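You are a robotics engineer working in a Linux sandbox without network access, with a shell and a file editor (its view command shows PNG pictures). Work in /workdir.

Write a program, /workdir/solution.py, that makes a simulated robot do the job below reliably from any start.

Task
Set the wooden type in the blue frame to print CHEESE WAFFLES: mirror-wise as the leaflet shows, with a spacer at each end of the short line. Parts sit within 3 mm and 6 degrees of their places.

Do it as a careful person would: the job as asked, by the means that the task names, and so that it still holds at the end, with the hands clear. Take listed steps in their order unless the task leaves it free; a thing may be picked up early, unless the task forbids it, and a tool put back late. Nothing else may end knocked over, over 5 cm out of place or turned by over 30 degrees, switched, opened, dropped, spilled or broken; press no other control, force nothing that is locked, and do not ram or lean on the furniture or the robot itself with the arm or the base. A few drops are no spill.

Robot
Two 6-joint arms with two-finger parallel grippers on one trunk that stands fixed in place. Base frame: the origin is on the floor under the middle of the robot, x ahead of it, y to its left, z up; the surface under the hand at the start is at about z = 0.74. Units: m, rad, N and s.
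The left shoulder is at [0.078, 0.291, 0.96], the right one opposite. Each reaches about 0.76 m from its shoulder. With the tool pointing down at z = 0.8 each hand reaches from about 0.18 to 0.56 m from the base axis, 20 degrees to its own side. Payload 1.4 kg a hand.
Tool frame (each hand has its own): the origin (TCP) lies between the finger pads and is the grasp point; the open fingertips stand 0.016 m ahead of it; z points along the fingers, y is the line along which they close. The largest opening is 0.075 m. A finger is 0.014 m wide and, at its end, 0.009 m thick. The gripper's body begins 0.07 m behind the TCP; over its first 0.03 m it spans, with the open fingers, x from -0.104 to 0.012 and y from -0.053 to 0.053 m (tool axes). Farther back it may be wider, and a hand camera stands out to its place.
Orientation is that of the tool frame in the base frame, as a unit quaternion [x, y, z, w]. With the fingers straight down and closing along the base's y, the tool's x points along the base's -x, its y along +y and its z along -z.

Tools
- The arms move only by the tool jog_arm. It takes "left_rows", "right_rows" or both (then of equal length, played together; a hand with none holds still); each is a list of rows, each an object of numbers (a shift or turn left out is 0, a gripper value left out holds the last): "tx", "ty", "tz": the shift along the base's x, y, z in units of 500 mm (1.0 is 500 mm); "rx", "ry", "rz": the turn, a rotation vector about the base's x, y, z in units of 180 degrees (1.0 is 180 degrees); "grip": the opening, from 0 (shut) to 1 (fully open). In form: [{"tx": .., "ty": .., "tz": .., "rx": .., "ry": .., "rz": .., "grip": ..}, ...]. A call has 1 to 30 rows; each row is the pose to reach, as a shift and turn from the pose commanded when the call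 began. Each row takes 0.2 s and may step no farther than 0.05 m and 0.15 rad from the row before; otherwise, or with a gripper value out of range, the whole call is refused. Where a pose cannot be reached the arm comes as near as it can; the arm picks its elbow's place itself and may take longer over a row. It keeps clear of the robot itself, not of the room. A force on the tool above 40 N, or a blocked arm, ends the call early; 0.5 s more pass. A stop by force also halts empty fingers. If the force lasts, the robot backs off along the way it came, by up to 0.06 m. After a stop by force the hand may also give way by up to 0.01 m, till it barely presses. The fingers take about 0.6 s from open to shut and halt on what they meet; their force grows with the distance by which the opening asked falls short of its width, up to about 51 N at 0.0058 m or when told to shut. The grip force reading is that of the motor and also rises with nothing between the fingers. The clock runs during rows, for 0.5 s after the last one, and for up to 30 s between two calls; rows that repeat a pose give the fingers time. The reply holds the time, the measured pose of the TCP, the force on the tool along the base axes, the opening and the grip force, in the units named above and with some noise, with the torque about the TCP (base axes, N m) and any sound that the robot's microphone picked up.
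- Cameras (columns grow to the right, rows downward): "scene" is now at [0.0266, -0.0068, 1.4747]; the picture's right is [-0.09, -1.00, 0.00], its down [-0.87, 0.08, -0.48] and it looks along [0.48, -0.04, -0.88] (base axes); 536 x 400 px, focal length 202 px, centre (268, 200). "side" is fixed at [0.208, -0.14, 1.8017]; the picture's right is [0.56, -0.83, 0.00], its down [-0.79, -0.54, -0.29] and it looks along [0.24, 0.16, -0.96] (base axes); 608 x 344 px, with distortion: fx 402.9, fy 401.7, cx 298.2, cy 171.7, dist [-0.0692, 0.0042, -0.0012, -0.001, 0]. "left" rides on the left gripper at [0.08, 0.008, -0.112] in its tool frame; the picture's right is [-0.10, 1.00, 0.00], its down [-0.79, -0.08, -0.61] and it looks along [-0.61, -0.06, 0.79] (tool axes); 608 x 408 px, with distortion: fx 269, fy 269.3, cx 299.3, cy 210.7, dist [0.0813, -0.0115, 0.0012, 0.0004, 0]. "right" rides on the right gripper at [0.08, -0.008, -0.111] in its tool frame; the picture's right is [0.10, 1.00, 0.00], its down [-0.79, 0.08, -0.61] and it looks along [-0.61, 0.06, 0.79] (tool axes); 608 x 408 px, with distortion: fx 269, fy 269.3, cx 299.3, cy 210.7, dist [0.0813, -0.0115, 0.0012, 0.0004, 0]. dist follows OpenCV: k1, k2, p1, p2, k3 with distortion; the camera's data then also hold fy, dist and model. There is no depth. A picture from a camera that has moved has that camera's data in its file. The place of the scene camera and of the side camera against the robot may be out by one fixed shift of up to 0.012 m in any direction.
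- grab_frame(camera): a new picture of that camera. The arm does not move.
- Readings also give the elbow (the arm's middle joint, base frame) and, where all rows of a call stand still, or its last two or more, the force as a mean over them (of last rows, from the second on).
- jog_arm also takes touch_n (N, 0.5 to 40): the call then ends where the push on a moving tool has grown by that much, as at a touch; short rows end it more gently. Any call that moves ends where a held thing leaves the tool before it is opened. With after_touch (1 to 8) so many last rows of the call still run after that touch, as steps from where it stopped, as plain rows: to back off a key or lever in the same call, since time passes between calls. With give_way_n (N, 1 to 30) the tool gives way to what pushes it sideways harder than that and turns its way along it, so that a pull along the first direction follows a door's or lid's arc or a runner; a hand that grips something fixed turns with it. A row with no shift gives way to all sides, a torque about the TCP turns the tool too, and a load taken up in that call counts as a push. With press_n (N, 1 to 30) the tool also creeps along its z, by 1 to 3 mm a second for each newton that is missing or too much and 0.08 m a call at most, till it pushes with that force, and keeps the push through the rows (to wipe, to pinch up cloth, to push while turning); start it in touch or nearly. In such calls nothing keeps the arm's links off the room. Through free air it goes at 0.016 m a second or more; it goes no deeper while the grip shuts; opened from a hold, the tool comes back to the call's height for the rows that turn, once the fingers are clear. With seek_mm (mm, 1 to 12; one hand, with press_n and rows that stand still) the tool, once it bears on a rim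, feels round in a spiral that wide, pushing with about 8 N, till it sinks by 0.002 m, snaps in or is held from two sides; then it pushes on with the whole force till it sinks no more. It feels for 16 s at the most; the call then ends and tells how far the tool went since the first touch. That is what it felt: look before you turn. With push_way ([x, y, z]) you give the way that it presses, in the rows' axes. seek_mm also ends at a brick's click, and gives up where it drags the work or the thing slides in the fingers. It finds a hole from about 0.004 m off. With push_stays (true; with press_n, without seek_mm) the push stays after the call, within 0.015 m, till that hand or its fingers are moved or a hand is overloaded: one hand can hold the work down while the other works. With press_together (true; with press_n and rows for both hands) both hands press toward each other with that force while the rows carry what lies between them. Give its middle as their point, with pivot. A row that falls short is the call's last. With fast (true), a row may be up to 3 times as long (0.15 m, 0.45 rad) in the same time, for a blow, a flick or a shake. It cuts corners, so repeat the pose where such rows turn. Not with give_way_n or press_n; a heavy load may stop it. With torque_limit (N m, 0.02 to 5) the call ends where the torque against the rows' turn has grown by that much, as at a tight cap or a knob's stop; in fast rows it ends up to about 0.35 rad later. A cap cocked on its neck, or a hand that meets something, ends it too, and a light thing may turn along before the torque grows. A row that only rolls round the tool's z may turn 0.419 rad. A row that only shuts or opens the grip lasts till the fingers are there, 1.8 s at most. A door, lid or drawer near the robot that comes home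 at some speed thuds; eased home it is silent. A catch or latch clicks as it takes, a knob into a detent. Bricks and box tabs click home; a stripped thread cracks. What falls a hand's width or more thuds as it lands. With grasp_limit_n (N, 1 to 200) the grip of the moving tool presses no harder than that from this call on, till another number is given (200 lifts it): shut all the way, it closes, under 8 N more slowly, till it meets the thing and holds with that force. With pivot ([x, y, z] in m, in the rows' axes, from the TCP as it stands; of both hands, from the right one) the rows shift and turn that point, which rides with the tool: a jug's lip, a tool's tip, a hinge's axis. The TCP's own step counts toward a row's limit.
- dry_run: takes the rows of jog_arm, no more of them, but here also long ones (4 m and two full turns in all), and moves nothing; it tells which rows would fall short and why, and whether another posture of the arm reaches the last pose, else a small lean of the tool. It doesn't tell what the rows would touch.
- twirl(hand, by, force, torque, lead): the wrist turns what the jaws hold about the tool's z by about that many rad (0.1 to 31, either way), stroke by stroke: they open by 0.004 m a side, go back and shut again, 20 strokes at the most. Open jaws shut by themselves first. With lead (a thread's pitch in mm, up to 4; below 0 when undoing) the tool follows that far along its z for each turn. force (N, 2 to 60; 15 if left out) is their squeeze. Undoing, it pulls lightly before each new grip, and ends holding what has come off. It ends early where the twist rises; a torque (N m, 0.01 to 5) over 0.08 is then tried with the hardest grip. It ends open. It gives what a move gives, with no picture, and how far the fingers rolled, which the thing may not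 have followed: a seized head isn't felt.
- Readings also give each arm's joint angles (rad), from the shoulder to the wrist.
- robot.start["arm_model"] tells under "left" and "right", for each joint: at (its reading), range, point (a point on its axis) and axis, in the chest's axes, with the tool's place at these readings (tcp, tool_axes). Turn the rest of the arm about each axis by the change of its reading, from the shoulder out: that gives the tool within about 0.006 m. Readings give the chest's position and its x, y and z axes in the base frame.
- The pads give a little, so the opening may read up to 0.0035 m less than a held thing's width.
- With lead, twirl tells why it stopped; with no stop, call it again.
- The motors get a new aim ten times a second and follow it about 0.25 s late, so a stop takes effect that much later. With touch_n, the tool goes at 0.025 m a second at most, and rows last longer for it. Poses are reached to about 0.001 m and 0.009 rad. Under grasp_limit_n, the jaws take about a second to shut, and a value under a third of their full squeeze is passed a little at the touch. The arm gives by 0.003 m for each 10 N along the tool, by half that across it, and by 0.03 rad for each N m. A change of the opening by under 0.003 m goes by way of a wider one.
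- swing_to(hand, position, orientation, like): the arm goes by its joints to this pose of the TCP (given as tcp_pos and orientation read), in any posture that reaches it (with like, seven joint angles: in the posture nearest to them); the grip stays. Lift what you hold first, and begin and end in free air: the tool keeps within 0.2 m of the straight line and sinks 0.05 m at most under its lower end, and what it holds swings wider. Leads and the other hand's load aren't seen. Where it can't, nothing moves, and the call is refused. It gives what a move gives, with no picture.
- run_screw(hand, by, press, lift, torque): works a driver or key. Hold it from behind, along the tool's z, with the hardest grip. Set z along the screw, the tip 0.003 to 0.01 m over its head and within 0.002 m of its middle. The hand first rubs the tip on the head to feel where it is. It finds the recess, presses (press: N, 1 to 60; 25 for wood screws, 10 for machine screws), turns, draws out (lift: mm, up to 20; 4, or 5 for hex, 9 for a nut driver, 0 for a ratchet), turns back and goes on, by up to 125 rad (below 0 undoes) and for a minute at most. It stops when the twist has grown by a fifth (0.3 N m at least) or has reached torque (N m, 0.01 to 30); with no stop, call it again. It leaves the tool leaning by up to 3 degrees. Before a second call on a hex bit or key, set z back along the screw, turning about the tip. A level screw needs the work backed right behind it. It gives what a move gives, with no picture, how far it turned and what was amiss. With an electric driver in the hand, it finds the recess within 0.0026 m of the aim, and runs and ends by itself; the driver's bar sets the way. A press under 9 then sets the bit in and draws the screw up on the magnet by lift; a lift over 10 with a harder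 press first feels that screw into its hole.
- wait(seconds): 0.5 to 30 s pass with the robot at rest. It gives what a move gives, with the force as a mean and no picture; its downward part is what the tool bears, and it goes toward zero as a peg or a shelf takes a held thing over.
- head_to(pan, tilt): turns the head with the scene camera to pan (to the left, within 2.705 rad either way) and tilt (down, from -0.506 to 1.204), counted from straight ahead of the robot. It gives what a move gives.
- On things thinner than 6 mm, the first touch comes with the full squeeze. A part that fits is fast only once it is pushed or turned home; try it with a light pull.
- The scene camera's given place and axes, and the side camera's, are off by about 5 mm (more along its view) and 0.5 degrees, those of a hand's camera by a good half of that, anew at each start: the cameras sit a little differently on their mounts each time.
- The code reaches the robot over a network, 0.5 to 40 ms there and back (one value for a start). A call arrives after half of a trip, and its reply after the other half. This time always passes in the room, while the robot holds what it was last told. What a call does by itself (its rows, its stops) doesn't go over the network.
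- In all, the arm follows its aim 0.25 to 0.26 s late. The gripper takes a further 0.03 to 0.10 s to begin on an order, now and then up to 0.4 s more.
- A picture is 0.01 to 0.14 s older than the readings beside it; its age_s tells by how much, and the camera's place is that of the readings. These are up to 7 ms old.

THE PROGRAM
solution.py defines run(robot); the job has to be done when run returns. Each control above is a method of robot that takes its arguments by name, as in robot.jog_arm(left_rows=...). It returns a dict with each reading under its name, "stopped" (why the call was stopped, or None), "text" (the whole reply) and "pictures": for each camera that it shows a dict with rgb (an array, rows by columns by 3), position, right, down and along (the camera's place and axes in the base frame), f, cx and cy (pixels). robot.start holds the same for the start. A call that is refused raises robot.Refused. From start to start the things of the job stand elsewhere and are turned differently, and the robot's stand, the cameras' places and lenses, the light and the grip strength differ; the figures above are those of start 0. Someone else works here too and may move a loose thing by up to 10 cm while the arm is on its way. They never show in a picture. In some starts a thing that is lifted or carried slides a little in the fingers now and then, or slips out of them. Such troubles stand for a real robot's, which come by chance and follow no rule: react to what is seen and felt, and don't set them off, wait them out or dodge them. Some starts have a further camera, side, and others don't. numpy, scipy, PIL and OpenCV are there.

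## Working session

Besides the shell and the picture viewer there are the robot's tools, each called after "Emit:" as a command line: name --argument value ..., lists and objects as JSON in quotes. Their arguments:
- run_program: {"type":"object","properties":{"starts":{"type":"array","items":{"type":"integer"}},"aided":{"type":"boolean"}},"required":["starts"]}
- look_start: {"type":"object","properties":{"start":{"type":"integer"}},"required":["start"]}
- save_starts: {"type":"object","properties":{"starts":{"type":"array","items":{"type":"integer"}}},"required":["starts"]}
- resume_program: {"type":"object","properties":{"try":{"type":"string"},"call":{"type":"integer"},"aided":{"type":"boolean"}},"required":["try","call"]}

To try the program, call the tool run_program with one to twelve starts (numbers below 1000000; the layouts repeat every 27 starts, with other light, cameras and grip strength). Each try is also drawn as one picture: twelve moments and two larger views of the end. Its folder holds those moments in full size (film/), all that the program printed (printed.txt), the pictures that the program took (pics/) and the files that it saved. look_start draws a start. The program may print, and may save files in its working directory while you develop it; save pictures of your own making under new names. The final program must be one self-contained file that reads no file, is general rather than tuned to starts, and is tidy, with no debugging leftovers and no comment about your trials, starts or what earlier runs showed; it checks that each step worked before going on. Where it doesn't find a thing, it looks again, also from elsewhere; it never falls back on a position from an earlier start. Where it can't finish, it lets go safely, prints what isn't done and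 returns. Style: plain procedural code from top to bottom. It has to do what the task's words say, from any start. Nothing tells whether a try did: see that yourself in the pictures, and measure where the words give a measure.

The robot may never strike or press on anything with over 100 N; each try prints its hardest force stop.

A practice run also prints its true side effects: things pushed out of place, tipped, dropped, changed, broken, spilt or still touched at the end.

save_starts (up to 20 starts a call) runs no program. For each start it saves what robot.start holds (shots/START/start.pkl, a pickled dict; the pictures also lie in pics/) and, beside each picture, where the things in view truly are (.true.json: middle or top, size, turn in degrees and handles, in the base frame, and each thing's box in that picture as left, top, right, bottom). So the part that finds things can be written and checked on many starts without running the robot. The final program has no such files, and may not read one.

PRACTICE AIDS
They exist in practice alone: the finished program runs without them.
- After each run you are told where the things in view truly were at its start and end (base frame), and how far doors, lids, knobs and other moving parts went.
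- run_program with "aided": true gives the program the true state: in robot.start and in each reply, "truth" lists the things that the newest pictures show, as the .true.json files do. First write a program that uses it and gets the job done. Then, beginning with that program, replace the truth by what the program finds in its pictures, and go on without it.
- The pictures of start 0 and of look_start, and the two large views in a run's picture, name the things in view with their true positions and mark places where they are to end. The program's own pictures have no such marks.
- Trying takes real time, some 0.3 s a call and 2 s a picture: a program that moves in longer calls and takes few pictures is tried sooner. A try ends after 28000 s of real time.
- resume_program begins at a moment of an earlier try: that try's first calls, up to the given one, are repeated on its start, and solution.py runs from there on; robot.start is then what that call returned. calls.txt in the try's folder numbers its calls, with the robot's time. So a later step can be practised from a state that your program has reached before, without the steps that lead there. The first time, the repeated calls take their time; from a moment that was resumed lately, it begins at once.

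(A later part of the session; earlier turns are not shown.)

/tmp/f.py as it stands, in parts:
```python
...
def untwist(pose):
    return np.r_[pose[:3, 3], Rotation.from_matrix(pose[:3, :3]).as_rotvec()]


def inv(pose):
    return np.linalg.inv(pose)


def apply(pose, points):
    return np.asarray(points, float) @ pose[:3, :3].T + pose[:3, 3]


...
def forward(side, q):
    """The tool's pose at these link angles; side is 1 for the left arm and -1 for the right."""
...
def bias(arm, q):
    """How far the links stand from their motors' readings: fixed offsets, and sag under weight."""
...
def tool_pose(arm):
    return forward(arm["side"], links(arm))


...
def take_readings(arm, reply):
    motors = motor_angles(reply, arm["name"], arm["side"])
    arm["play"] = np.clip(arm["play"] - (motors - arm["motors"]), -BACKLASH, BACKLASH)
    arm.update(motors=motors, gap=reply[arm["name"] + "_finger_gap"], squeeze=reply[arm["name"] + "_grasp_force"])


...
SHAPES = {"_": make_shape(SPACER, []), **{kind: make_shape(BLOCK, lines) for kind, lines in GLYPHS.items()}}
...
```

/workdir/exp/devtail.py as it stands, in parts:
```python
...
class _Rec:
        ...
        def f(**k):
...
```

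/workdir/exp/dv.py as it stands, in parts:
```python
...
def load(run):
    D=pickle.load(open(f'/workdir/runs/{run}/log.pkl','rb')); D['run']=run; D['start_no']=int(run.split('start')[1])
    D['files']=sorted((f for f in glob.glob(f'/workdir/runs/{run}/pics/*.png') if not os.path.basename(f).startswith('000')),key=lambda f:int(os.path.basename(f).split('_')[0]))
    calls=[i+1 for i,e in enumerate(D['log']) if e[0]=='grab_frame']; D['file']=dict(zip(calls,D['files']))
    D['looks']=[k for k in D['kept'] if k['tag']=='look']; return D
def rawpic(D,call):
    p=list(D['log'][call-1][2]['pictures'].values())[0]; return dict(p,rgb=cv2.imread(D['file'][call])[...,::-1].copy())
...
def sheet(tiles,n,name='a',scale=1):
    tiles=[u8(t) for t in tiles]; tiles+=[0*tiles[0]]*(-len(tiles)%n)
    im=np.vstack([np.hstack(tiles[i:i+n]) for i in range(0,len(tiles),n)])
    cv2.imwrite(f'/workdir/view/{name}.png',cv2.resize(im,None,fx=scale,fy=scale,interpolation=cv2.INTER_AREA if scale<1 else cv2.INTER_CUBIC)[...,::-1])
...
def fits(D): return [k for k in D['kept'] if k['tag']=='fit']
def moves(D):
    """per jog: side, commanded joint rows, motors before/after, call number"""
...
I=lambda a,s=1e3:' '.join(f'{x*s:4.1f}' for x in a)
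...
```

View /workdir/view/a.png

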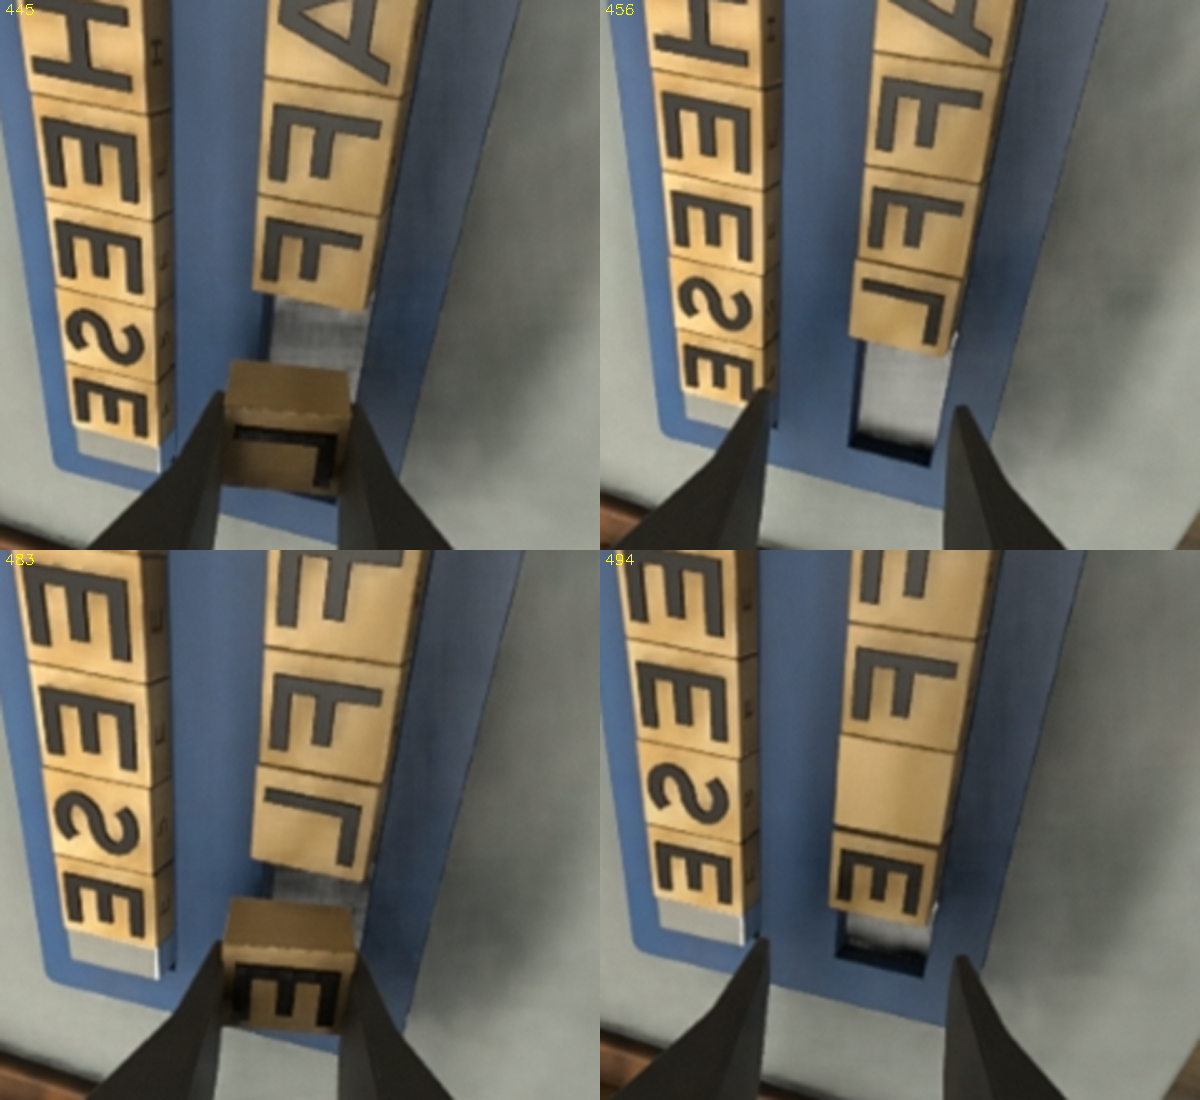

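```bash
cd /workdir/exp; cat z43.py; python3 - <<'E'
from dv import *
D=load('037_start713')
k=[k for k in fits(D) if k['call']==483][0]; arm=dict(k['arm']); frame=k['frame']; place=k['place']; held=inv(tool_pose(arm))@k['guess']
print([ (x['call'],x['wall']) for x in D['kept'] if x['tag']=='in'][-4:])
print('tool in part',inv(held))
P=frame@place['pose']
M={m['call']:m for m in moves(D)}
for c in range(484,494):
    m=M.get(c)
    if not m: continue
    name,kw,r=D['log'][c-1]
    print('call',c,'force',inv(P)[:3,:3]@m['force'],'gap',m['gap'])
    for q in m['cmd']:
        T=inv(P)@forward(-1,q+bias(arm,q))@held; print('      cmd',I(T[:3,3]),I(untwist(T)[3:]))
    take_readings(arm,r); T=inv(P)@tool_pose(arm)@held; print('   end   ',I(T[:3,3]),I(untwist(T)[3:]))
E
```

```text
from dv import *
np.set_printoptions(precision=0,suppress=True,linewidth=220,legacy='1.25')
D=load(sys.argv[1]); M={m['call']:m for m in moves(D)}
for a in sys.argv[2:]:
    c0,c1=map(int,a.split(':'))
    for c in range(c0,c1+1):
        m=M.get(c)
        if m is None: print(c,D['log'][c-1][0]); continue
        s=m['side']; r=D['log'][c-1][2]; n='left' if s>0 else 'right'
        print(c,len(m['cmd'])-1,'q',np.degrees(m['q1'][1:4]),'daim',(m['cmd'][-1]-m['cmd'][0])*1e3,'dq',(m['q1']-m['q0'])*1e3,'aim-q',(m['cmd'][-1]-m['q1'])*1e3,'z %.0f aimz %.0f'%(forward(s,m['q1'])[2,3]*1e3,forward(s,m['cmd'][-1])[2,3]*1e3),'F',m['force'],'gap',round(m['gap']*1e3))
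L=[k for k in D['looks'] if c0-3<=k['call']<=c1]
for k in L: print(k['call'],k['arm']['lead']*1e3)
[(401, -1), (452, -1), (490, -1), (513, -1)]
tool in part [[ 1.    0.    0.    0.  ]
 [ 0.   -1.    0.    0.  ]
 [ 0.   -0.   -1.    0.03]
 [ 0.    0.    0.    1.  ]]
call 484 force [-6.24  3.5  -2.  ] gap 0.027
      cmd -0.3 -0.7 21.3 263.7 -29.0 -10.1
      cmd -3.9 -12.5 15.9 239.5 -24.6 32.5
      cmd -5.0 -13.5 12.9 240.5 -19.1  1.0
      cmd -21.1  0.2 18.7 272.2 16.9 -2.3
      cmd -22.8  0.7 15.0 273.0 19.2 -1.3
      cmd -24.0  1.1 12.2 273.6 21.0 -0.6
      cmd -24.4  1.3 11.2 273.8 21.6 -0.4
      cmd -7.3  3.2 20.8 281.2 20.0  0.7
      cmd -3.8  3.2 20.7 281.4 20.0  0.8
      cmd -2.1  3.1 20.7 281.5 20.0  0.8
      cmd -2.1  3.1 20.7 281.5 20.0  0.8
      cmd -2.1  3.1 20.7 281.5 20.0  0.8
      cmd -2.1  3.1 20.7 281.5 20.0  0.8
   end    -1.6 -0.4 16.3 269.7  3.6 -2.0
call 485 force [-2.71  2.12  7.4 ] gap 0.027
      cmd -2.1  3.1 20.7 281.5 20.0  0.8
      cmd -7.6  1.3 11.9 281.3 -21.8 -1.0
      cmd  2.1 -7.7 -0.1 268.1 -35.9  1.1
      cmd  2.2 -7.8 -4.1 268.1 -35.9  1.1
      cmd  2.3 -7.9 -7.3 268.1 -35.9  1.1
      cmd  2.4 -8.0 -8.5 268.1 -35.9  1.1
      cmd  3.1 -18.2 -11.8 220.8 -31.5  6.2
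      cmd  3.8 -20.1 -13.5 213.0 -32.6  6.2
      cmd  4.2 -21.1 -14.3 209.1 -33.1  6.2
      cmd  4.2 -21.1 -14.3 209.1 -33.1  6.2
   end    -3.9 -0.4  5.6 278.9 -5.4  4.3
call 486 force [-4.19  8.71 -2.29] gap 0.027
      cmd  4.2 -21.1 -14.3 209.1 -33.1  6.2
      cmd -1.7 -2.3 -6.1 236.5 -4.6 -27.8
      cmd -3.1 -18.2  2.3 233.1  2.6  2.1
      cmd -1.7 -22.9  1.2 220.7 -1.7  2.7
      cmd -0.6 -26.7  0.3 210.7 -5.1  3.2
      cmd -0.1 -28.2 -0.1 206.8 -6.4  3.3
      cmd -0.1 -28.2 -0.1 206.8 -6.4  3.3
   end    -3.9 -1.5  6.5 286.3  2.9  3.2
call 487 force [ 4.72 -5.84  4.19] gap 0.027
      cmd -0.1 -28.2 -0.1 206.8 -6.4  3.3
      cmd -6.4 -22.5 -9.2 198.0 -13.6  4.0
      cmd  1.8 -14.9 -9.0 190.5 -19.5  5.8
      cmd  1.8 -14.9 -9.1 179.3 -19.2  5.4
      cmd  1.7 -14.8 -9.2 164.1 -18.7  4.8
      cmd  1.6 -14.8 -9.4 145.4 -18.1  4.2
      cmd  1.5 -14.8 -9.6 124.0 -17.4  3.4
      cmd  1.4 -14.7 -9.7 100.5 -16.6  2.6
      cmd  1.3 -14.7 -9.9 75.7 -15.8  1.8
      cmd  1.1 -14.6 -10.1 50.5 -15.0  0.9
      cmd  1.0 -14.6 -10.2 25.7 -14.2  0.0
      cmd  0.9 -14.6 -10.3  2.2 -13.4 -0.8
      cmd  0.8 -14.5 -10.4 -19.2 -12.7 -1.5
      cmd  0.7 -14.5 -10.5 -37.8 -12.1 -2.2
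      cmd  0.6 -14.5 -10.6 -53.0 -11.6 -2.7
      cmd  0.5 -14.5 -10.6 -64.2 -11.2 -3.1
      cmd  0.5 -14.4 -10.6 -71.1 -11.0 -3.3
      cmd  0.5 -14.4 -10.6 -73.4 -10.9 -3.4
      cmd  0.5 -14.4 -10.6 -73.4 -10.9 -3.4
   end    -2.4 -1.7  1.0  0.3 -0.9 -3.0
call 488 force [ 3.59 -6.39  6.99] gap 0.027
      cmd  0.5 -14.4 -10.6 -73.4 -10.9 -3.4
      cmd  4.9 -35.3 -17.8 -102.7 -42.3 -5.9
      cmd -0.1  0.2 -12.2 -16.0 -15.7 -0.9
      cmd -1.0  3.6 -13.2 -5.8 -12.3 -0.0
      cmd -1.4  4.9 -13.6 -1.5 -10.9  0.3
      cmd -1.4  4.9 -13.6 -1.5 -10.9  0.3
   end    -3.6  0.4  1.0  1.1 -3.3 -1.0
call 489 force [-9.66  5.17 -0.8 ] gap 0.027
      cmd -1.4  4.9 -13.6 -1.5 -10.9  0.3
      cmd -2.4 -21.2 -21.1 -56.3 -14.9 -2.4
      cmd -4.8 11.1  9.7 28.7  8.4  0.5
      cmd -5.1 12.9 12.2 34.5  8.9  0.6
      cmd -5.2 13.7 13.2 36.8  9.1  0.6
      cmd  8.3 -1.2  4.7  0.7 -23.3  0.5
      cmd 12.0 -2.1  4.7 -2.2 -32.2 -0.6
      cmd 17.0 -3.3  4.7 -6.1 -44.3 -2.2
      cmd 21.9 -4.6  4.7 -10.1 -56.4 -3.8
      cmd 25.6 -5.5  4.7 -13.0 -65.2 -4.9
      cmd 26.9 -5.8  4.8 -14.1 -68.5 -5.3
      cmd 26.9 -5.8  4.8 -14.1 -68.5 -5.3
   end     1.5 -1.0  1.9  3.6 -1.2  8.0
call 490 force [ 2.32 -3.72  4.7 ] gap 0.027
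      cmd 26.9 -5.8  4.8 -14.1 -68.5 -5.3
      cmd 20.7 -0.9 -6.1 -19.6 -69.5 -36.8
      cmd -1.2 -3.7 -9.2 -20.0 -12.6 26.6
      cmd -4.7 -3.1 -10.0 -18.1  0.4 28.5
      cmd -6.2 -2.9 -10.3 -17.3  5.8 29.3
      cmd -6.2 -2.9 -10.3 -17.3  5.8 29.3
   end    -1.7  0.6  1.4  4.8  6.8 10.0
call 491 force [-3.2   2.25  0.7 ] gap 0.027
      cmd -6.2 -2.9 -10.3 -17.3  5.8 29.3
      cmd -3.1 -0.6 -0.2  5.1  7.9 14.2
      cmd -3.1 -0.6 -0.2  5.1  7.9 14.2
   end    -2.2  1.2  1.8  6.3  8.1 10.0
call 492 force [-2.6   2.12  0.8 ] gap 0.0407
      cmd -3.1 -0.6 -0.2  5.1  7.9 14.2
      cmd -3.1 -0.6 -0.2  5.1  7.9 14.2
   end    -1.9  0.8  1.6  5.4  7.4 10.0
call 493 force [-4.44  5.52 -2.19] gap 0.0407
      cmd -3.1 -0.6 -0.2  5.1  7.9 14.2
      cmd -11.1  7.1 19.4 45.8 17.0  8.5
      cmd -10.9  6.8 29.4 45.8 17.0  8.5
      cmd -10.6  6.4 39.3 45.8 17.0  8.5
      cmd -10.5  6.3 43.5 45.8 17.0  8.5
      cmd -3.8 -1.9 34.6 45.0  4.5  8.0
      cmd -5.2 -1.6 37.4 83.4  4.4  6.1
      cmd -7.2 -1.3 41.5 138.8  4.4  3.4
      cmd -9.5 -0.9 46.2 200.3  4.3  0.4
      cmd -11.5 -0.6 50.4 255.6  4.3 -2.3
      cmd -12.9 -0.4 53.4 293.9  4.2 -4.2
      cmd -13.4 -0.3 54.5 307.6  4.2 -4.9
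      cmd -13.4 -0.3 54.5 307.6  4.2 -4.9
   end    -8.0 -1.9 48.8 270.1 -9.1  3.6
```

```bash
cd /workdir; cat src/60_parts.py src/70_survey.py
```

```text
# ---------------------------------------------------------------- the type

def arc(x, y, wide, tall, first, last, pieces):
    return [(x + wide * np.cos(a), y + tall * np.sin(a)) for a in np.radians(np.linspace(first, last, pieces + 1))]


# The middle lines of the letters' strokes (mm), as they print. O, P and U are spare type.
GLYPHS = {
    "A": [[(-7.1, -9.2), (-0.8, 9.2)], [(0.8, 9.2), (7.1, -9.2)], [(-4, -4.6), (4, -4.6)]],
    "C": [arc(0.7, 0, 6.7, 9.4, 45, 315, 12)],
    "E": [[(5.5, 9.4), (-5.5, 9.4), (-5.5, -9.4), (5.5, -9.4)], [(-5.5, 0), (3.1, 0)]],
    "F": [[(5.5, 9.4), (-5.5, 9.4), (-5.5, -9.4)], [(-5.5, 0), (3.1, 0)]],
    "H": [[(-5.8, 9.4), (-5.8, -9.4)], [(5.8, 9.4), (5.8, -9.4)], [(-5.8, 0), (5.8, 0)]],
    "L": [[(-5.5, 9.4), (-5.5, -9.4), (5.5, -9.4)]],
    "O": [arc(0, 0, 6.7, 9.4, 0, 360, 16)],
    "P": [[(-5.5, -9.4), (-5.5, 9.4)] + arc(0.6, 4.2, 5.2, 5.2, 90, -90, 7) + [(-5.5, -1)]],
    "S": [arc(0, 4.8, 5.3, 4.6, 35, 255, 7) + arc(0, -4.8, 5.3, 4.6, 75, -145, 7)],
    "U": [[(-6, 9.4)] + arc(0, -3, 6, 6.4, 180, 360, 7) + [(6, 9.4)]],
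    "W": [[(-7.8, 9.2), (-4.3, -9.2)], [(-3.9, -9.2), (0, 7), (3.9, -9.2)], [(4.3, -9.2), (7.8, 9.2)]],
}
EITHER_WAY = "HS_"
FACES = [(1, 3, 7, 5), (0, 2, 6, 4), (2, 3, 7, 6), (0, 1, 5, 4), (4, 5, 7, 6), (0, 1, 3, 2)]
NORMALS = np.array([(1, 0, 0), (-1, 0, 0), (0, 1, 0), (0, -1, 0), (0, 0, 1), (0, 0, -1)])
FINE = 4


def make_shape(size, lines):
    """A part's corners, and its mirrored letter as a set of prisms."""
    corners = np.array([(x, y, z) for z in (0, 1) for y in (-0.5, 0.5) for x in (-0.5, 0.5)]) * size
    prisms, stretch = [], 1.17
    for line in lines:
        points = np.array(line) * (-1e-3, 1e-3 / stretch)
            along = (b - a) / np.linalg.norm(b - a) * 0.00165
            across, cap = along[::-1] * (-1, 1), along * (1 if np.linalg.norm(b - a) > 0.005 else 0.3)
            quad = np.array([a - cap + across, b + cap + across, b + cap - across, a - cap - across]) * (1, stretch)
            prisms.append([(x, y, z) for z in (size[2], size[2] + RELIEF) for x, y in quad])
    return dict(size=size, height=size[2] + RELIEF * len(lines[:1]), corners=corners,
                letter=np.array(prisms).reshape(-1, 8, 3))


SHAPES = {"_": make_shape(SPACER, []), **{kind: make_shape(BLOCK, lines) for kind, lines in GLYPHS.items()}}


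def blot(polygons, yaw):
    """Polygons, turned by yaw, drawn on a 37 x 37 grid of millimetres."""
    image = np.zeros((37 * FINE, 37 * FINE), np.float32)
    for polygon in polygons:
        at = (apply(turn(2, yaw), polygon)[:, :2] * 1000 + 18.5) * FINE - 0.5
        cv2.fillConvexPoly(image, np.round(at * 16).astype(np.int32), 1, shift=4)
    return cv2.resize(image, (37, 37), interpolation=cv2.INTER_AREA)


YAWS = np.radians(np.arange(0, 360, 6))


def box_masks(x, y, wide, tall):
    """A rectangle (mm) at every yaw, as weights that take the mean over it."""
    corners = (rectangle((wide / 2, tall / 2), y, 1)[:4] + (x, 0, 0)) / 1000
    masks = np.array([blot([corners], yaw).ravel() for yaw in YAWS])
    return masks / masks.sum(1, keepdims=True)


FACE = box_masks(0, 0, 19.5, 25)
INK = np.array([[blur(blot(SHAPES[kind]["letter"][:, 4:], yaw), 0.7).ravel() for yaw in YAWS] for kind in GLYPHS])
INK_MEAN = (INK * FACE).sum(-1, keepdims=True)
INK_FILTERS = (INK_MEAN - INK) * FACE / np.sqrt(((INK - INK_MEAN)**2 * FACE).sum(-1, keepdims=True))
SPACER_FACE = plane(np.linspace(-0.003, 0.003, 3), np.linspace(-0.011, 0.011, 8), SPACER[2]).reshape(-1, 3)
SPACER_TOP = box_masks(0, 0, 7.5, 24)[:30]
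SPACER_STEPS = np.array(
    [box_masks(3.3 * s, 0, 2, 22) - box_masks(7.7 * s, 0, 2, 22) for s in (1, -1)]
    + [box_masks(0, 11.6 * s, 7, 2) - box_masks(0, 16.4 * s, 7, 2) for s in (1, -1)]
    + [box_masks(7.7 * s, 0, 2, 22) - box_masks(12 * s, 0, 2, 22) for s in (1, -1)])[:, :30]


def woody(rgb):
    return (warmth(rgb) > 0.04) & (rgb[..., 1] > 0.68 * rgb[..., 0]) & (rgb[..., 0] > 55)


def patches_at(image, likely):
    """The 37 x 37 patches around every other likely pixel, in batches."""
    chequer = np.indices(likely.shape).sum(0) % 2 == 0
    rows, columns = np.nonzero((likely & chequer)[18:-18, 18:-18])
    windows = np.lib.stride_tricks.sliding_window_view(np.ascontiguousarray(image), (37, 37))
    for first in range(0, len(rows), 2000):
        r, c = rows[first:first + 2000], columns[first:first + 2000]
        yield r + 18, c + 18, windows[r, c].reshape(len(r), -1)


def letter_hits(view, usable, least=0.81):
    """Dark letters on wood, in a view from above with a pixel to the millimetre."""
    hits, likely = [], usable & (cv2.blur(np.float32(woody(view)), (19, 19)) > 0.2)
    for rows, columns, patches in patches_at(view[..., 0], likely):
        deviation = np.sqrt(np.maximum(patches**2 @ FACE.T - (patches @ FACE.T)**2, 0) + 60)
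        scores = (patches @ INK_FILTERS.reshape(-1, 37 * 37).T).reshape(len(rows), -1, len(YAWS)) / deviation[:, None]
        for i in np.flatnonzero(scores.max((1, 2)) > least):
            kind, yaw = np.unravel_index(scores[i].argmax(), scores[i].shape)
            colours = view[rows[i] - 18:rows[i] + 19, columns[i] - 18:columns[i] + 19].reshape(-1, 3)
            ink = np.average(colours, 0, FACE[yaw] * (INK[kind, yaw] > 0.7))
            wood = np.average(colours, 0, FACE[yaw] * (INK[kind, yaw] < 0.1))
            # A tray's corner looks much like an L, but its wood is less yellow.
            yellow = warmth(wood[[1, 1, 2]]) > np.interp(scores[i].max(), (0.86, 0.9), (0.075, 0.02))
            if woody(wood) and yellow and ink[0] < 0.75 * wood[0]:
                hits.append((scores[i].max(), list(GLYPHS)[kind], columns[i], rows[i], YAWS[yaw]))
    return hits


def spacer_hits(view, usable):
    """A spacer's top is an even, grey or white rectangle, brighter than what borders it on all four sides."""
    bright, hits = np.log(view[..., 0] + 0.3 * view[..., 2] + 20), []
    ridge = cv2.morphologyEx(blur(bright, 1.5), cv2.MORPH_TOPHAT, np.ones((19, 19), np.uint8))
    plain = (np.abs(warmth(blur(view, 2))) < 0.11) & (view[..., 0] > 95)
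    for rows, columns, patches in patches_at(bright, usable & plain & (cv2.erode(ridge, np.ones((5, 5))) > 0.04)):
        steps = (patches @ SPACER_STEPS.reshape(-1, 37 * 37).T).reshape(len(rows), 6, -1)
        steps = np.minimum(steps[:, :4].min(1), 1.5 * (steps[:, :2] - steps[:, 4:]).min(1))
        uneven = np.sqrt(np.maximum(patches**2 @ SPACER_TOP.T - (patches @ SPACER_TOP.T)**2, 0))
        scores = steps / (np.abs(steps) + uneven + 0.015)
        hits += [(scores[i].max(), "_", columns[i], rows[i], YAWS[scores[i].argmax()])
                 for i in np.flatnonzero(scores.max(1) > 0.62)]
    return hits


def read_parts(job, pic, centre, half):
    """The loose, upright parts that a picture shows around a centre."""
    xs, ys = (np.arange(c - h, c + h, 0.001) for c, h in zip(centre, half))
    points = plane(xs, ys, RIM + 0.002)
    where, eye = project(pic, points), pic["pose"][:3, 3]
    view = sample(pic["rgb"], where)
    usable = (cv2.blur(sample(pic["free"], where), (25, 25)) > 0.96) & on_table(job, points)
    usable &= np.hypot(*np.meshgrid(xs - eye[0], ys - eye[1])) < max(1.25 * (eye[2] - RIM), 0.17)
    usable &= outside(job["frame"], FRAME_HALF, points) > 0.003
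    against_table = on_table(job, eye + (points - eye) * (eye[2] - TABLE) / (eye[2] - RIM))
    hits, parts = sorted(spacer_hits(view, usable & against_table)) + sorted(letter_hits(view, usable)), []
    for score, kind, column, row, yaw in hits[::-1]:
        top = points[row, column]
        if all(np.linalg.norm(top - part["top"]) > 0.021 for part in parts):
            doubt = np.interp(score, (0.66, 0.7, 0.85), (15, 0.6, 0))
            parts.append(dict(kind=kind, score=score, doubt=doubt, top=top, yaw=yaw))
    for part in parts:
        floor = floor_under(job, part["top"])
        ray = part.pop("top") - eye
        top = eye + ray * (floor + SHAPES[part["kind"]]["height"] - eye[2]) / ray[2]
        part["pose"] = level(top[0], top[1], floor, part.pop("yaw"))
    return parts


def floor_under(job, point):
    return TRAY if any(outside(*tray, point) < -0.002 for tray in job["trays"]) else TABLE


def draw(pic, shape, pose, box):
    """Numbers the part's faces, its letter's flanks and its letter's top, FINE times finer than the picture."""
    left, top, width, height = box
    labels = np.zeros((height * FINE, width * FINE), np.uint8)
    corners, prisms = (np.round(((pixels(pic, apply(pose, shape[key])) - (left, top) + 0.5) * FINE - 0.5) * 16)
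                       .astype(np.int32) for key in ("corners", "letter"))
    eye = inv(pose)[:3, 3]
    for index, face in enumerate(FACES):
        if (eye - shape["corners"][face[0]]) @ NORMALS[index] > 0:
            cv2.fillConvexPoly(labels, corners[list(face)], index + 1, shift=4)
    if eye[2] > shape["size"][2]:
        for prism in prisms:
            cv2.fillConvexPoly(labels, cv2.convexHull(prism), 7, shift=4)
        for prism in prisms:
            cv2.fillConvexPoly(labels, prism[4:], 8, shift=4)
    return labels


def shrink(image, sigma):
    return blur(cv2.resize(image, None, fx=1 / FINE, fy=1 / FINE, interpolation=cv2.INTER_AREA), sigma)


def compare(pic, shape, pose, soft):
    """Colours a drawing of the part from the picture, and tells what the drawing leaves unexplained."""
    at, pad = pixels(pic, apply(pose, shape["corners"])), int(8 + 3 * soft)
    low = np.maximum(np.floor(at.min(0)).astype(int) - pad, 0)
    high = np.minimum(np.ceil(at.max(0)).astype(int) + pad, pic["free"].shape[::-1])
    if (high - low).min() < 2 * pad or (high - low).max() > 260:
        return None
    box, cut = (*low, *(high - low)), np.s_[low[1]:high[1], low[0]:high[0]]
    image, sigma = blur(pic["rgb"][cut], max(soft, 0.1)), np.hypot(soft, 0.6)
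    labels = draw(pic, shape, pose, box)
    shown = 1 + np.flatnonzero(np.bincount(labels.ravel())[1:] > 20)
    if not len(shown):
        return None
    cover = np.stack([shrink(np.float32(labels == label), sigma) for label in shown], -1)
    inside = cover.sum(-1)
    if (inside * pic["free"][cut]).sum() < 0.4 * inside.sum():
        return None
    around = np.float32(blur(inside, 1 + soft / 2) < 0.03) + np.float32(1e-6)
    ground = blur(image * around[..., None], 2.5 + soft) / blur(around, 2.5 + soft)[..., None]
    weight = ((blur(inside, 1) > 0.03) * pic["free"][cut]).ravel()
    flat = cover.reshape(inside.size, -1)
    slopes = [(flat * (ramp[:, None] - ramp @ flat / flat.sum(0)))[:, shown < 7]
              for ramp in np.indices(inside.shape).reshape(2, -1) / 30]
    basis, target = np.hstack([flat] + slopes), (image - ground * (1 - inside)[..., None]).reshape(-1, 3)
    damping = np.diag(np.r_[np.full(len(shown), 0.01), np.full(basis.shape[1] - len(shown), 0.5)])
    colours = np.linalg.solve((basis.T * weight) @ basis + damping, (basis.T * weight) @ target)
    palette = np.zeros((256, 1, 4), np.float32)
    palette[shown, 0] = np.c_[colours[:len(shown)], np.ones(len(shown))]

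    def paint(other):
        painted = shrink(cv2.LUT(cv2.merge([draw(pic, shape, other, box)] * 4), palette), sigma)
        return (painted[..., :3] + ground * (1 - painted[..., 3:])).reshape(-1, 3)

    return dict(miss=target - basis @ colours, weight=weight, paint=paint, bare=(image - ground).reshape(-1, 3))


def fit_part(pic, kind, guess, spread, softs=(2, 1.2, 0.6, 0, 0)):
    """Moves a part from a guessed pose till its drawing matches the picture. The spread says how far
    it may be off, along and about its own axes."""
    shape, x, spread = SHAPES[kind], np.zeros(6), np.array(spread)
    top = shift(0, 0, shape["size"][2])
    start = inv(pic["pose"]) @ guess @ top
    nudges = np.diag(np.repeat((0.002, 0.1), 3) * start[2, 3])
    for soft in softs:
        match = compare(pic, shape, start @ twist(x) @ inv(top), soft)
        if match is None:
            return None
        slopes = np.stack([(match["paint"](start @ twist(x + nudge) @ inv(top))
                            - match["paint"](start @ twist(x - nudge) @ inv(top))) / (2 * nudge.sum())
                           for nudge in nudges], -1)
        error, weight = (match["miss"]**2).sum(1), match["weight"]
        noise = 6 * max(np.median(error[weight > 0]), 12)
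        weighted = (slopes * (weight / (noise + error) / (1 + soft**2))[:, None, None]).reshape(-1, 6)
        information = weighted.T @ slopes.reshape(-1, 6) + np.diag(spread**-2.0)
        x = x + np.linalg.solve(information, weighted.T @ match["miss"].ravel() - x / spread**2)
    explained = 1 - error @ weight / ((match["bare"]**2).sum(1) @ weight + 1)
    return dict(pose=pic["pose"] @ start @ twist(x) @ inv(top), explained=explained)


def metal_share(pic, points):
    """The share of each set of points, along the last axis but one, that shows as bare metal."""
    colours = sample(pic["rgb"], project(pic, points))
    return ((np.abs(warmth(colours) - 0.03) < 0.13) & (colours[..., 1] > 45)).mean(-1)


def match_spacer(pic, expected):
    """The pose near an expected one at which a spacer's metal top and visible edges show best, and how well."""
    corners, eye = SHAPES["_"]["corners"], (inv(expected) @ pic["pose"])[:3, 3]
    towards = [(eye - corners[face[0]]) @ normal / np.linalg.norm(eye) for face, normal in zip(FACES, NORMALS)]
    pairs = sorted({tuple(sorted(pair)) for face, share in zip(FACES, towards) if share > 0.25
                    for pair in zip(face, face[1:] + face[:1])})
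    points = np.array([np.linspace(corners[a], corners[b], 10)[1:-1] for a, b in pairs])
    on_top = np.array([a >= 4 for a, _ in pairs])
    bright = blur(np.log(pic["rgb"].mean(2) + 20), 0.7)
    slopes = np.dstack(np.gradient(bright)[::-1]) * pic["free"][..., None]
    span, best = np.arange(-0.012, 0.0121, 0.0005), (0, expected)
    shifts = plane(span, span, 0).reshape(-1, 1, 3)
    for yaw in np.arange(-0.32, 0.321, 0.04):
        at = project(pic, apply(expected, shifts[:, None] + apply(turn(2, yaw), points)))
        along = at[len(at) // 2, :, -1] - at[len(at) // 2, :, 0]
        length = np.linalg.norm(along, axis=1)
        across, weights = along[:, ::-1] * (1, -1) / length[:, None], length**0.5 * (0.5 + 0.5 * on_top)
        steps = np.abs((sample(slopes, at.reshape(len(at), -1, 2)).reshape(at.shape).mean(2) * across).sum(-1))
        scores = np.exp(np.log(steps / (steps + 0.02) + 0.05) @ weights / weights.sum())
        scores *= metal_share(pic, apply(expected, shifts + apply(turn(2, yaw), SPACER_FACE)))**2
        if scores.max() > best[0]:
            best = scores.max(), expected @ level(*shifts[scores.argmax(), 0], yaw)
    return best


def pinpoint(pic, kind, expected):
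    """Measures a part that should stand within a centimetre of a pose; None if it does not show there."""
    if kind == "_":
        score, pose = match_spacer(pic, shift(0, 0, -0.003) @ expected)
        note("  pinpoint", round(score, 2), (step(pose, expected)[[0, 1, 2, 5]] * 1e3).round())
        return pose if score > 0.62 else None
    span, hits = np.arange(-32, 33) / 1000, []
    for z in (-0.006, 0, 0.005):
        view = sample(pic["rgb"], project(pic, apply(expected, plane(span, span, SHAPES[kind]["height"] + z))))
        hits += [hit + (z,) for hit in letter_hits(view, np.ones(view.shape[:2], bool), 0.72)]
    if not hits or max(hits)[1] != kind:
        return None
    _, _, column, row, yaw, z = max(hits)
    yaw = max(yaw + np.array(ways_round(kind)), key=np.cos)
    guess = expected @ level(span[column], span[row], z, yaw)
    fit = fit_part(pic, kind, guess, (0.004, 0.004, 0.003, 0.005, 0.005, 0.1))
    note("  pinpoint", fit and round(fit["explained"], 2), fit and (step(fit["pose"], expected)[[0, 1, 2, 5]] * 1e3).round())
    if fit is None or fit["explained"] < 0.6:
        return None
    bevel = 0.007 * (pic["pose"] - fit["pose"])[:3, 3]
    return level(*fit["pose"][:3, 3] + bevel, heading(fit["pose"]))


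def hide(pic, kind, pose):
    """A copy of the picture with a part masked out."""
    cover = np.zeros(pic["free"].shape, np.uint8)
    corners = project(pic, apply(pose, SHAPES[kind]["corners"] * (1, 1, 1.07)))
    cv2.fillConvexPoly(cover, cv2.convexHull(corners.astype(np.int32)), 1)
    return dict(pic, free=pic["free"] * (1 - cv2.dilate(cover, np.ones((5, 5), np.uint8))))

# ---------------------------------------------------------------- finding the parts

def on_table(job, points):
    """Whether points lie where loose parts can be: on the table, outside the leaflet."""
    behind, along, _ = np.moveaxis(apply(inv(job["leaflet"]), points), -1, 0)
    x, y = points[..., 0] - job["frame"][0, 3], points[..., 1]
    return (((behind < -0.008) | (np.abs(along) > LEAFLET_HALF + 0.3 * behind))
            & (x > -0.19) & (x < 0.36) & (y > job["wall"] + 0.02) & (y < job["left"] + 0.02))


def covering_views(robot, job, arm, cells, times):
    """A few tool poses from which the camera sees each of the cells so many times, nearly from above."""
    aims = job["dice"].permutation(cells)[:30]
    poses, seen = vantages(robot, job, arm, aims, cells, 0.025)
    eyes = (poses @ arm["mount"])[:, :3, 3]
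    need, chosen = np.full(len(cells), float(times)), []
    while len(poses) and len(chosen) < 10:
        gains = seen @ need**2
        best = gains.argmax()
        if gains[best] <= 0.015 * len(cells) * times:
            break
        chosen.append(poses[best])
        need = np.maximum(need - seen[best], 0)
        seen[np.linalg.norm(eyes - eyes[best], axis=1) < 0.05] = False
    return sorted(chosen, key=lambda pose: inverse(arm["side"], pose)[5])


def merge(parts, new):
    """Enters a sighting in a list of parts, in place of a poorer sighting of the same thing."""
    same = [part for part in parts
            if apart(part["pose"], new["pose"]) < (0.032 if part["kind"] == new["kind"] else 0.019)]
    if all(part["score"] + (part["kind"] != "_") < new["score"] + (new["kind"] != "_") for part in same):
        parts[:] = [part for part in parts if not any(part is other for other in same)] + [new]


def search(robot, job, centre, half, times):
    """Maps the parts within a rectangle anew, with the cameras of both hands."""
    def inside(points):
        return (np.abs(points[..., :2] - centre) < half).all(-1)

    cells = plane(job["frame"][0, 3] + np.arange(-0.16, 0.36, 0.02), np.arange(-0.8, 0.7, 0.02), RIM).reshape(-1, 3)
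    cells, found = cells[on_table(job, cells) & inside(cells)], []
    for arm in sorted(job["arms"], key=lambda arm: arm["parked"]):
        own = cells[cells[:, 1] * arm["side"] >= 0]
        for pose in covering_views(robot, job, arm, own, times) if len(own) else ():
            if go(robot, job, arm, pose, FULL_GAP):
                for part in read_parts(job, look(robot, job, arm), centre, np.add(half, 0.04)):
                    merge(found, part)
    for part in job["parts"]:
        if not inside(part["pose"][:3, 3]):
            merge(found, dict(part, score=0.5))
    job["parts"] = found
    note("map", " ".join(f"{p['kind']}{p['score']:.2f}" for p in found if p["score"] != 0.5))
    keep("map", job=job)


def survey(robot, job, beyond=0.0):
    search(robot, job, job["frame"][:2, 3] + (0.07, 0), np.add((0.22, 0.48), beyond), 2)


def notice(job, pic, centre):
    """Brings the map up to date around a place, and returns the parts that were seen there."""
    seen = read_parts(job, pic, centre, (0.1, 0.1))
    for part in seen:
        merge(job["parts"], dict(part, score=part["score"] + 0.3))
    return seen
```

```bash
cd /workdir/exp; cat > z52.py <<'E'
from dv import *
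R=[]
for run in sorted(os.listdir('../runs')):
    if run[:3] not in sys.argv[1:] or not os.path.exists(f'../runs/{run}/log.pkl'): continue
    D=pickle.load(open(f'../runs/{run}/log.pkl','rb'))
    for k in D['kept']:
        if k['tag']=='fit' and k['stage']=='held' and k['place']['index']>0:
            P=k['frame']@k['place']['pose']; T=inv(P)@k['guess']; sz=SHAPES[k['kind']]['corners']
            c=apply(T,sz[:4]); f=apply(inv(P)@k['fit']['pose'],sz[:4]) if k['fit'] else c
            hw=SHAPES[k['kind']]['size'][0]/2
            R.append((c[:,0].max()-hw,c[:,2].min()-.0234,f[:,0].max()-hw,f[:,2].min()-.0234,run,k['call'],k['kind']))
A=np.array([r[:4] for r in R])*1e3
print(len(A)); print(np.percentile(A,(0,1,5,25,50,75,95,99,100),axis=0))
for i in np.argsort(-A[:,2])[:14]: print(A[i],R[i][4:])
print([ (A[i],R[i][4:]) for i in range(len(R)) if R[i][4]=='037_start713' and R[i][5]==483])
E
python3 z52.py 029 030 031 036 037
```

```text
805
[[-20.93  -1.92 -20.6   -4.  ]
 [-17.29  -0.2  -17.63  -2.47]
 [-15.36   1.81 -16.1   -0.35]
 [-12.68   4.29 -13.54   2.42]
 [-11.23   5.84 -11.86   4.43]
 [ -9.87   7.32 -10.15   6.17]
 [ -7.63   9.98  -7.52   9.2 ]
 [ -5.84  12.36  -5.47  11.56]
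 [ -1.78  17.14  -2.6   15.35]]
[-4.63  2.67 -2.6   5.81] ('029_start585', 494, 'L')
[-5.56  4.97 -3.07  1.39] ('029_start547', 176, 'E')
[-6.78  3.08 -3.96  8.16] ('037_start709', 496, 'L')
[-5.3   5.33 -4.02  4.98] ('037_start713', 483, 'E')
[-1.78  1.03 -4.26  0.7 ] ('037_start706', 305, '_')
[-5.99  3.72 -4.26  5.98] ('037_start703', 598, 'S')
[-9.42  0.01 -4.28  6.49] ('036_start723', 508, 'E')
[-6.4   3.57 -4.96  2.45] ('029_start547', 222, 'S')
[-5.83  4.82 -5.47  3.91] ('036_start720', 542, 'S')
[-7.68  6.91 -5.49  5.57] ('029_start555', 138, 'H')
[-4.74  0.55 -5.54 -1.17] ('037_start702', 444, 'L')
[-8.14 10.16 -5.92  8.2 ] ('029_start558', 369, 'A')
[-10.28   4.75  -5.96   6.79] ('029_start555', 543, 'E')
[-7.69 11.49 -6.07 12.08] ('031_start643', 326, '_')
[(array([-5.3 ,  5.33, -4.02,  4.98]), ('037_start713', 483, 'E'))]
```

```bash
cd /workdir; grep -v settle runs/037_start708/notes.txt | sed -n '1,75p' | cut -c1-210; echo; grep -v settle runs/037_start706/notes.txt | sed -n '/^\[29[0-9] /,/^\[34[0-9] /p' | cut -c1-150
```

```text
[4 4s] leaflet 0.9296
[4 4s] left 0.49
[37 54s] worst [ 2.1 39.5  3.2  2.4  1.6  2.6  1.1  1.4  1.1  1.   2.3  1.1  1.6  2.2]
[37 54s] calibrated 14 [0.3617 0.0393 0.762 ] [array([ 38.5,   3.9,  26.4,  67.8,  -6.4, -12.9]), array([ 46.5,  -4.9,   2. , -14.5,   9.5, -45.6])]
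[70 124s] map _0.97 P0.96 F0.94 C0.96 A0.94 H0.92 E0.92 S0.96 L0.93 E0.95 E0.93 U0.92 O0.90 _0.86 S0.95 W0.92 E0.91 F0.91
[70 124s] PLAN _ left True 0.196 [-16.   0.] 0.196 [0.5502 0.3276]
[73 130s]   pinpoint 0.7 [ 2. -1. -3. -0.]
[75 132s]   pinpoint 0.79 [ 2. -2. -3. 40.]
[75 132s]   feel 0.0 0.6359
[81 142s]    low [  4.6  -0.5   2.8  -6.1 -11.2  -1.2]
[82 143s]    low [ 3.5 -0.5 -1.8 -6.4 -7.  -1.2]
[83 144s]   FLOOR 2.5 [ 3.5 -0.3 -7.3 -5.1 -6.9 -1. ]
[90 153s]   gripped 26.8 [ 0.3  0.2 -0.5  0.4  0.9  1. ]
[94 159s]   held 0.83 [  2.5   0.3  -1.5  12.3  62.2 -29.4]
[94 159s]   frame [  5.4   8.9   2.5  22.8 -16.7   3.5]
[95 162s]    edge -6.3 -1.0 1.8
[96 165s]    edge -4.4 -1.8 -8.6
[97 167s]    edge -3.5 -0.2 -7.5
[98 171s]    edge -5.4 6.2 -11.9
[99 174s]    edge -8.2 -0.0 17.4
[99 174s]   NOT IN
[102 177s]   held 0.94 [ 1.3  0.5 -0.4 28.2 58.   8.2]
[102 177s]   frame [  0.7   0.5   2.2  21.7 -17.7   1.5]
[103 180s]    edge -5.8 -4.6 3.7
[104 182s]    edge -4.7 -4.4 -7.3
[105 185s]    edge -3.5 0.7 -8.0
[106 189s]    edge -5.0 6.3 -11.3
[107 192s]    edge -7.5 0.8 18.0
[107 192s]   NOT IN
[110 195s]   held 0.93 [ 1.5  0.4 -0.5 24.8 52.8 12.2]
[110 195s]   frame [ -0.6  -0.3   2.   21.9 -17.2   1.5]
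[111 198s]    edge -6.0 -2.2 4.3
[112 200s]    edge -3.7 -1.2 -7.5
[113 202s]    edge -2.8 0.7 -7.5
[114 206s]    edge -4.6 6.4 -11.3
[115 209s]    edge -7.1 0.1 17.9
[115 209s]   NOT IN
[118 216s]    pressed 2 [  7.1  -4.8   0.6 -16.1 -23.1  -4.7]
[118 216s]   put [  7.1  -4.8   0.6 -16.1 -23.1  -4.7] [0.2964 0.1347 0.74  ]
[119 217s]   let go [-0.3  0.3 -0.4  0.7  0.4  0.1]
[121 220s] TROUBLE
[121 220s] PLAN _ right True 0.7659 [0. 0.] 0.0 [0.2886 0.14  ]
[125 228s]   pinpoint 0.87 [-2.  4. -3. -0.]
[127 231s]   pinpoint 0.89 [ 0.  1. -3. -0.]
[127 231s]   feel 0.0 2.546
[131 238s]    low [ 1.8  1.   0.2 -0.6  0.4 -0.2]
[132 239s]    low [ 1.5  0.7 -4.2 -1.7 -1.2 -6.6]
[133 240s]   FLOOR 5.4 [ 1.3  0.5 -9.8 -2.6 -0.7 -6.2]
[139 248s]   gripped 26.5 [-1.6 -0.3 -1.1  0.1  3.5  9.8]
[143 255s]   held 0.54 [-2.   0.1 -1.5  8.3 19.9 19.2]
[143 255s]   frame [ -7.  -10.1   0.2  -8.8  -9.8   0.2]
[144 258s]    edge -4.3 -5.8 4.2
[145 261s]    edge -3.4 -3.5 -7.9
[146 262s]    edge -2.5 -0.5 -8.1
[147 267s]    edge -3.1 1.5 -10.8
[148 268s]    edge -3.6 0.3 -11.2
[149 271s]    edge 2.7 -0.7 -10.4
[150 272s]    edge 0.9 0.3 -11.2
[151 273s]   let go [-0.1 -0.1 -0.  -0.2  0.2  0. ]
[154 278s]   in place _ 0.9 -0.7 0.2
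[154 278s] PLAN C right True 0.2315 [0. 0.] 0.0315 [ 0.3866 -0.228 ]
[157 281s]   pinpoint 0.95 [ 2.  2. -4.  7.]
[162 289s]   gripped 26.7 [ 1.4 -0.2 -0.4  0.6 -2.4 -0.7]
[166 294s]   held 0.9 [ 0.8  0.  -0.  -2.1  3.2 20.9]
[166 294s]   frame [ 0.   1.1  0.2 -3.8 -5.7 -2.5]
[167 298s]    edge -5.4 -3.0 4.4
[168 300s]    edge -4.8 -2.7 -8.9
[169 302s]    edge -3.8 -0.6 -9.8
[170 306s]    edge -4.2 1.9 -11.9
[171 307s]    edge -4.6 0.3 -12.3
[172 310s]    edge 0.8 0.1 -12.1
[173 312s]    edge -1.6 0.6 -12.2
[174 312s]   let go [-0. -0.  0. -0.  0.  0.]
[177 316s]   in place C 0.94 0.4 0.0
[177 316s] PLAN H right True 0.2334 [-16.   0.] 0.196 [ 0.549  -0.2497]

[290 532s]   pinpoint 0.82 [  1.  -0.  -3. -40.]
[290 532s]   feel 0.123 0.6359
[293 537s]    low [ 1.5 -0.4 -0.5 -1.  -0.  -3.8]
[294 538s]    low [ 0.3 -1.2 -4.3 -5.6  3.7 -2.8]
[295 540s]   FLOOR 4.0 [ 0.6 -0.9 -8.8 -4.3  2.1 -2.9]
[301 548s]   gripped 26.9 [  5.5   6.4   7.4  16.2 -11.7  -1.3]
[305 553s]   held 0.73 [-2.6 -0.2 -0.3 -7.4 38.  -8.4]
[305 553s]   frame [-0.4  0.8  0.3 -0.2 -3.8 -1.2]
[306 557s]    edge -0.2 -4.0 -3.1
[307 560s]    edge -3.9 -2.5 -3.3
[308 561s]    edge -4.0 1.7 -1.8
[309 566s]    edge -5.9 7.9 -1.8
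[310 568s]    edge -6.0 0.2 18.6
[310 568s]   NOT IN
[313 571s]   held 0.76 [  2.1  -0.3   3.9 -18.5  35.4 -78.8]
[313 571s]   frame [-0.3  0.2  0.8 -2.1 -2.1 -2. ]
[314 575s]    edge -0.5 -6.4 6.5
[315 577s]    edge -2.9 -5.5 6.5
[316 582s]    edge -5.3 -5.9 19.0
[316 582s]   NOT IN
[319 585s]   held 0.69 [ 0.3  0.1  2.   3.4 40.  23.6]
[319 585s]   frame [-0.4 -0.3 -0.4 -1.7 -1.8 -1.3]
[320 589s]    edge -0.8 -2.1 0.4
[321 591s]    edge -3.3 -1.6 -2.6
[322 593s]    edge -3.5 1.3 -0.9
[323 597s]    edge -5.3 5.0 -0.8
[324 600s]    edge -5.2 -0.3 17.7
[324 600s]   NOT IN
[327 606s]    pressed 2 [ 10.2   7.6  -0.   22.4 -34.3  -1.6]
[327 606s]   put [ 10.2   7.6  -0.   22.4 -34.3  -1.6] [0.3857 0.0813 0.74  ]
[328 607s]   let go [-0.  -0.  -0.5 -0.3  0.3  0. ]
[330 610s] TROUBLE
[332 613s]   in place _ 0.9 -1.1 -0.3
[332 613s]   in place C 0.95 -0.4 0.4
[332 613s]   in place H 0.95 -0.6 0.4
[332 613s]   in place E 0.95 -1.0 0.0
[332 613s]   in place E 0.96 -0.6 0.2
[332 613s]   in place S 0.97 -0.2 0.2
[332 613s]   in place E 0.94 -0.2 -0.2
[332 613s] PROOF [-0.5  0.2  0.2 -0.2  0.   0.  -0.4]
[332 613s] PLAN _ right True 2.1971 [-24.   0.] 0.5994 [0.3747 0.0732]
[335 620s]   pinpoint 0.86 [ 4.  0. -3. -0.]
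[337 623s]   pinpoint 0.75 [ -1.  -1.  -3. -80.]
[337 623s]   feel 0.0 0.5357
[341 630s]    low [ 0.7  0.2  0.2 -1.6  0.3 -1.1]
```

```bash
cd /workdir; for r in runs/0{19,20,23,26,27,29,30,31,36,37}_*; do grep -h "worst" $r/notes.txt | python3 -c "
import sys,re
for l in sys.stdin:
    v=[float(x) for x in re.findall(r'-?\d+\.?\d*',l.split('worst')[1])]
    if max(v)>5 or len(v)<15: print('$r',len(v),v)
"; done; cd exp; python3 - <<'E'
from dv import *
D=load('037_start708'); cs=[c for c in sorted(D['file']) if 4<c<=37]; print(cs)
T=[]
for c in cs[:8]:
    im=rawpic(D,c)['rgb'].copy(); cv2.putText(im,str(c),(4,14),0,.5,(255,255,0)); T.append(im)
sheet(T,4,scale=0.6)
E
```

```text
runs/019_start222 13 [2.0, 2.5, 3.7, 2.0, 2.5, 1.4, 1.4, 1.3, 0.7, 1.4, 1.8, 1.8, 1.9]
runs/020_start257 16 [10.4, 1.0, 1.4, 1.4, 1.0, 1.7, 1.6, 1.1, 1.1, 0.8, 0.7, 1.0, 1.4, 1.4, 1.1, 1.0]
runs/020_start260 16 [11.8, 8.5, 3.0, 3.0, 3.4, 2.2, 1.7, 1.2, 1.1, 0.8, 2.1, 1.3, 0.4, 0.6, 1.1, 1.3]
runs/023_start264 15 [7.7, 1.5, 2.4, 1.6, 1.7, 1.7, 3.8, 1.3, 1.9, 1.1, 3.7, 2.2, 1.9, 2.8, 4.1]
runs/023_start266 16 [1.6, 5.5, 2.4, 1.6, 2.8, 2.6, 1.6, 1.6, 2.2, 6.4, 1.2, 2.5, 2.4, 2.0, 1.9, 2.3]
runs/023_start285 16 [2.0, 4.2, 2.1, 7.4, 2.0, 2.0, 0.8, 1.3, 1.4, 2.5, 2.1, 4.1, 2.3, 4.1, 1.8, 1.5]
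runs/023_start287 15 [7.2, 3.1, 3.0, 2.4, 1.2, 1.8, 0.7, 1.2, 1.2, 0.8, 3.7, 1.0, 0.9, 1.6, 1.3]
runs/023_start340 14 [1.7, 1.7, 2.1, 1.6, 2.3, 1.2, 0.5, 0.8, 1.4, 1.0, 1.4, 0.7, 0.9, 0.7]
runs/026_start372 15 [2.2, 1.4, 1.6, 1.9, 2.0, 2.6, 3.5, 2.1, 1.7, 1.8, 5.1, 3.7, 1.9, 3.4, 2.4]
runs/026_start399 16 [2.4, 2.0, 1.8, 2.5, 1.9, 2.1, 2.1, 1.1, 2.5, 1.8, 4.2, 6.9, 1.7, 3.4, 1.2, 3.0]
runs/029_start555 15 [1.6, 1.9, 0.9, 1.7, 5.1, 4.9, 1.0, 1.1, 1.5, 5.3, 0.8, 1.7, 2.0, 3.1, 1.4]
runs/029_start561 16 [1.4, 1.0, 1.6, 2.7, 1.7, 2.3, 1.9, 2.1, 6.9, 1.4, 1.3, 3.4, 2.9, 2.5, 2.0, 1.7]
runs/030_start546 14 [1.1, 2.1, 2.2, 1.8, 1.6, 1.6, 1.8, 1.6, 1.3, 1.1, 2.0, 1.4, 1.5, 2.0]
runs/030_start582 15 [1.0, 1.6, 2.1, 1.2, 6.3, 2.1, 0.8, 1.8, 0.8, 0.8, 3.5, 1.1, 2.5, 2.6, 1.4]
runs/031_start634 16 [2.1, 2.7, 6.7, 1.3, 2.1, 1.7, 0.9, 1.8, 2.1, 1.9, 1.8, 1.7, 2.4, 1.8, 2.1, 2.1]
runs/031_start638 16 [7.0, 1.7, 2.8, 1.5, 1.6, 0.8, 1.3, 1.1, 0.5, 1.3, 3.9, 4.4, 1.2, 1.3, 0.5, 1.4]
runs/031_start643 16 [2.5, 2.2, 13.4, 1.3, 2.1, 1.8, 1.7, 1.2, 0.7, 0.7, 0.9, 1.5, 1.5, 1.5, 1.6, 0.8]
runs/031_start644 16 [9.9, 5.0, 4.4, 3.9, 1.2, 1.3, 2.1, 2.0, 1.3, 0.9, 2.9, 1.4, 2.1, 2.4, 2.2, 2.5]
runs/037_start708 14 [2.1, 39.5, 3.2, 2.4, 1.6, 2.6, 1.1, 1.4, 1.1, 1.0, 2.3, 1.1, 1.6, 2.2]
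runs/037_start719 16 [11.5, 1.3, 2.9, 1.0, 2.2, 0.6, 1.0, 0.4, 0.6, 1.3, 0.9, 0.8, 2.3, 1.1, 0.6, 0.7]
[6, 8, 10, 12, 14, 16, 18, 20, 23, 25, 27, 29, 31, 33, 35, 37]
```

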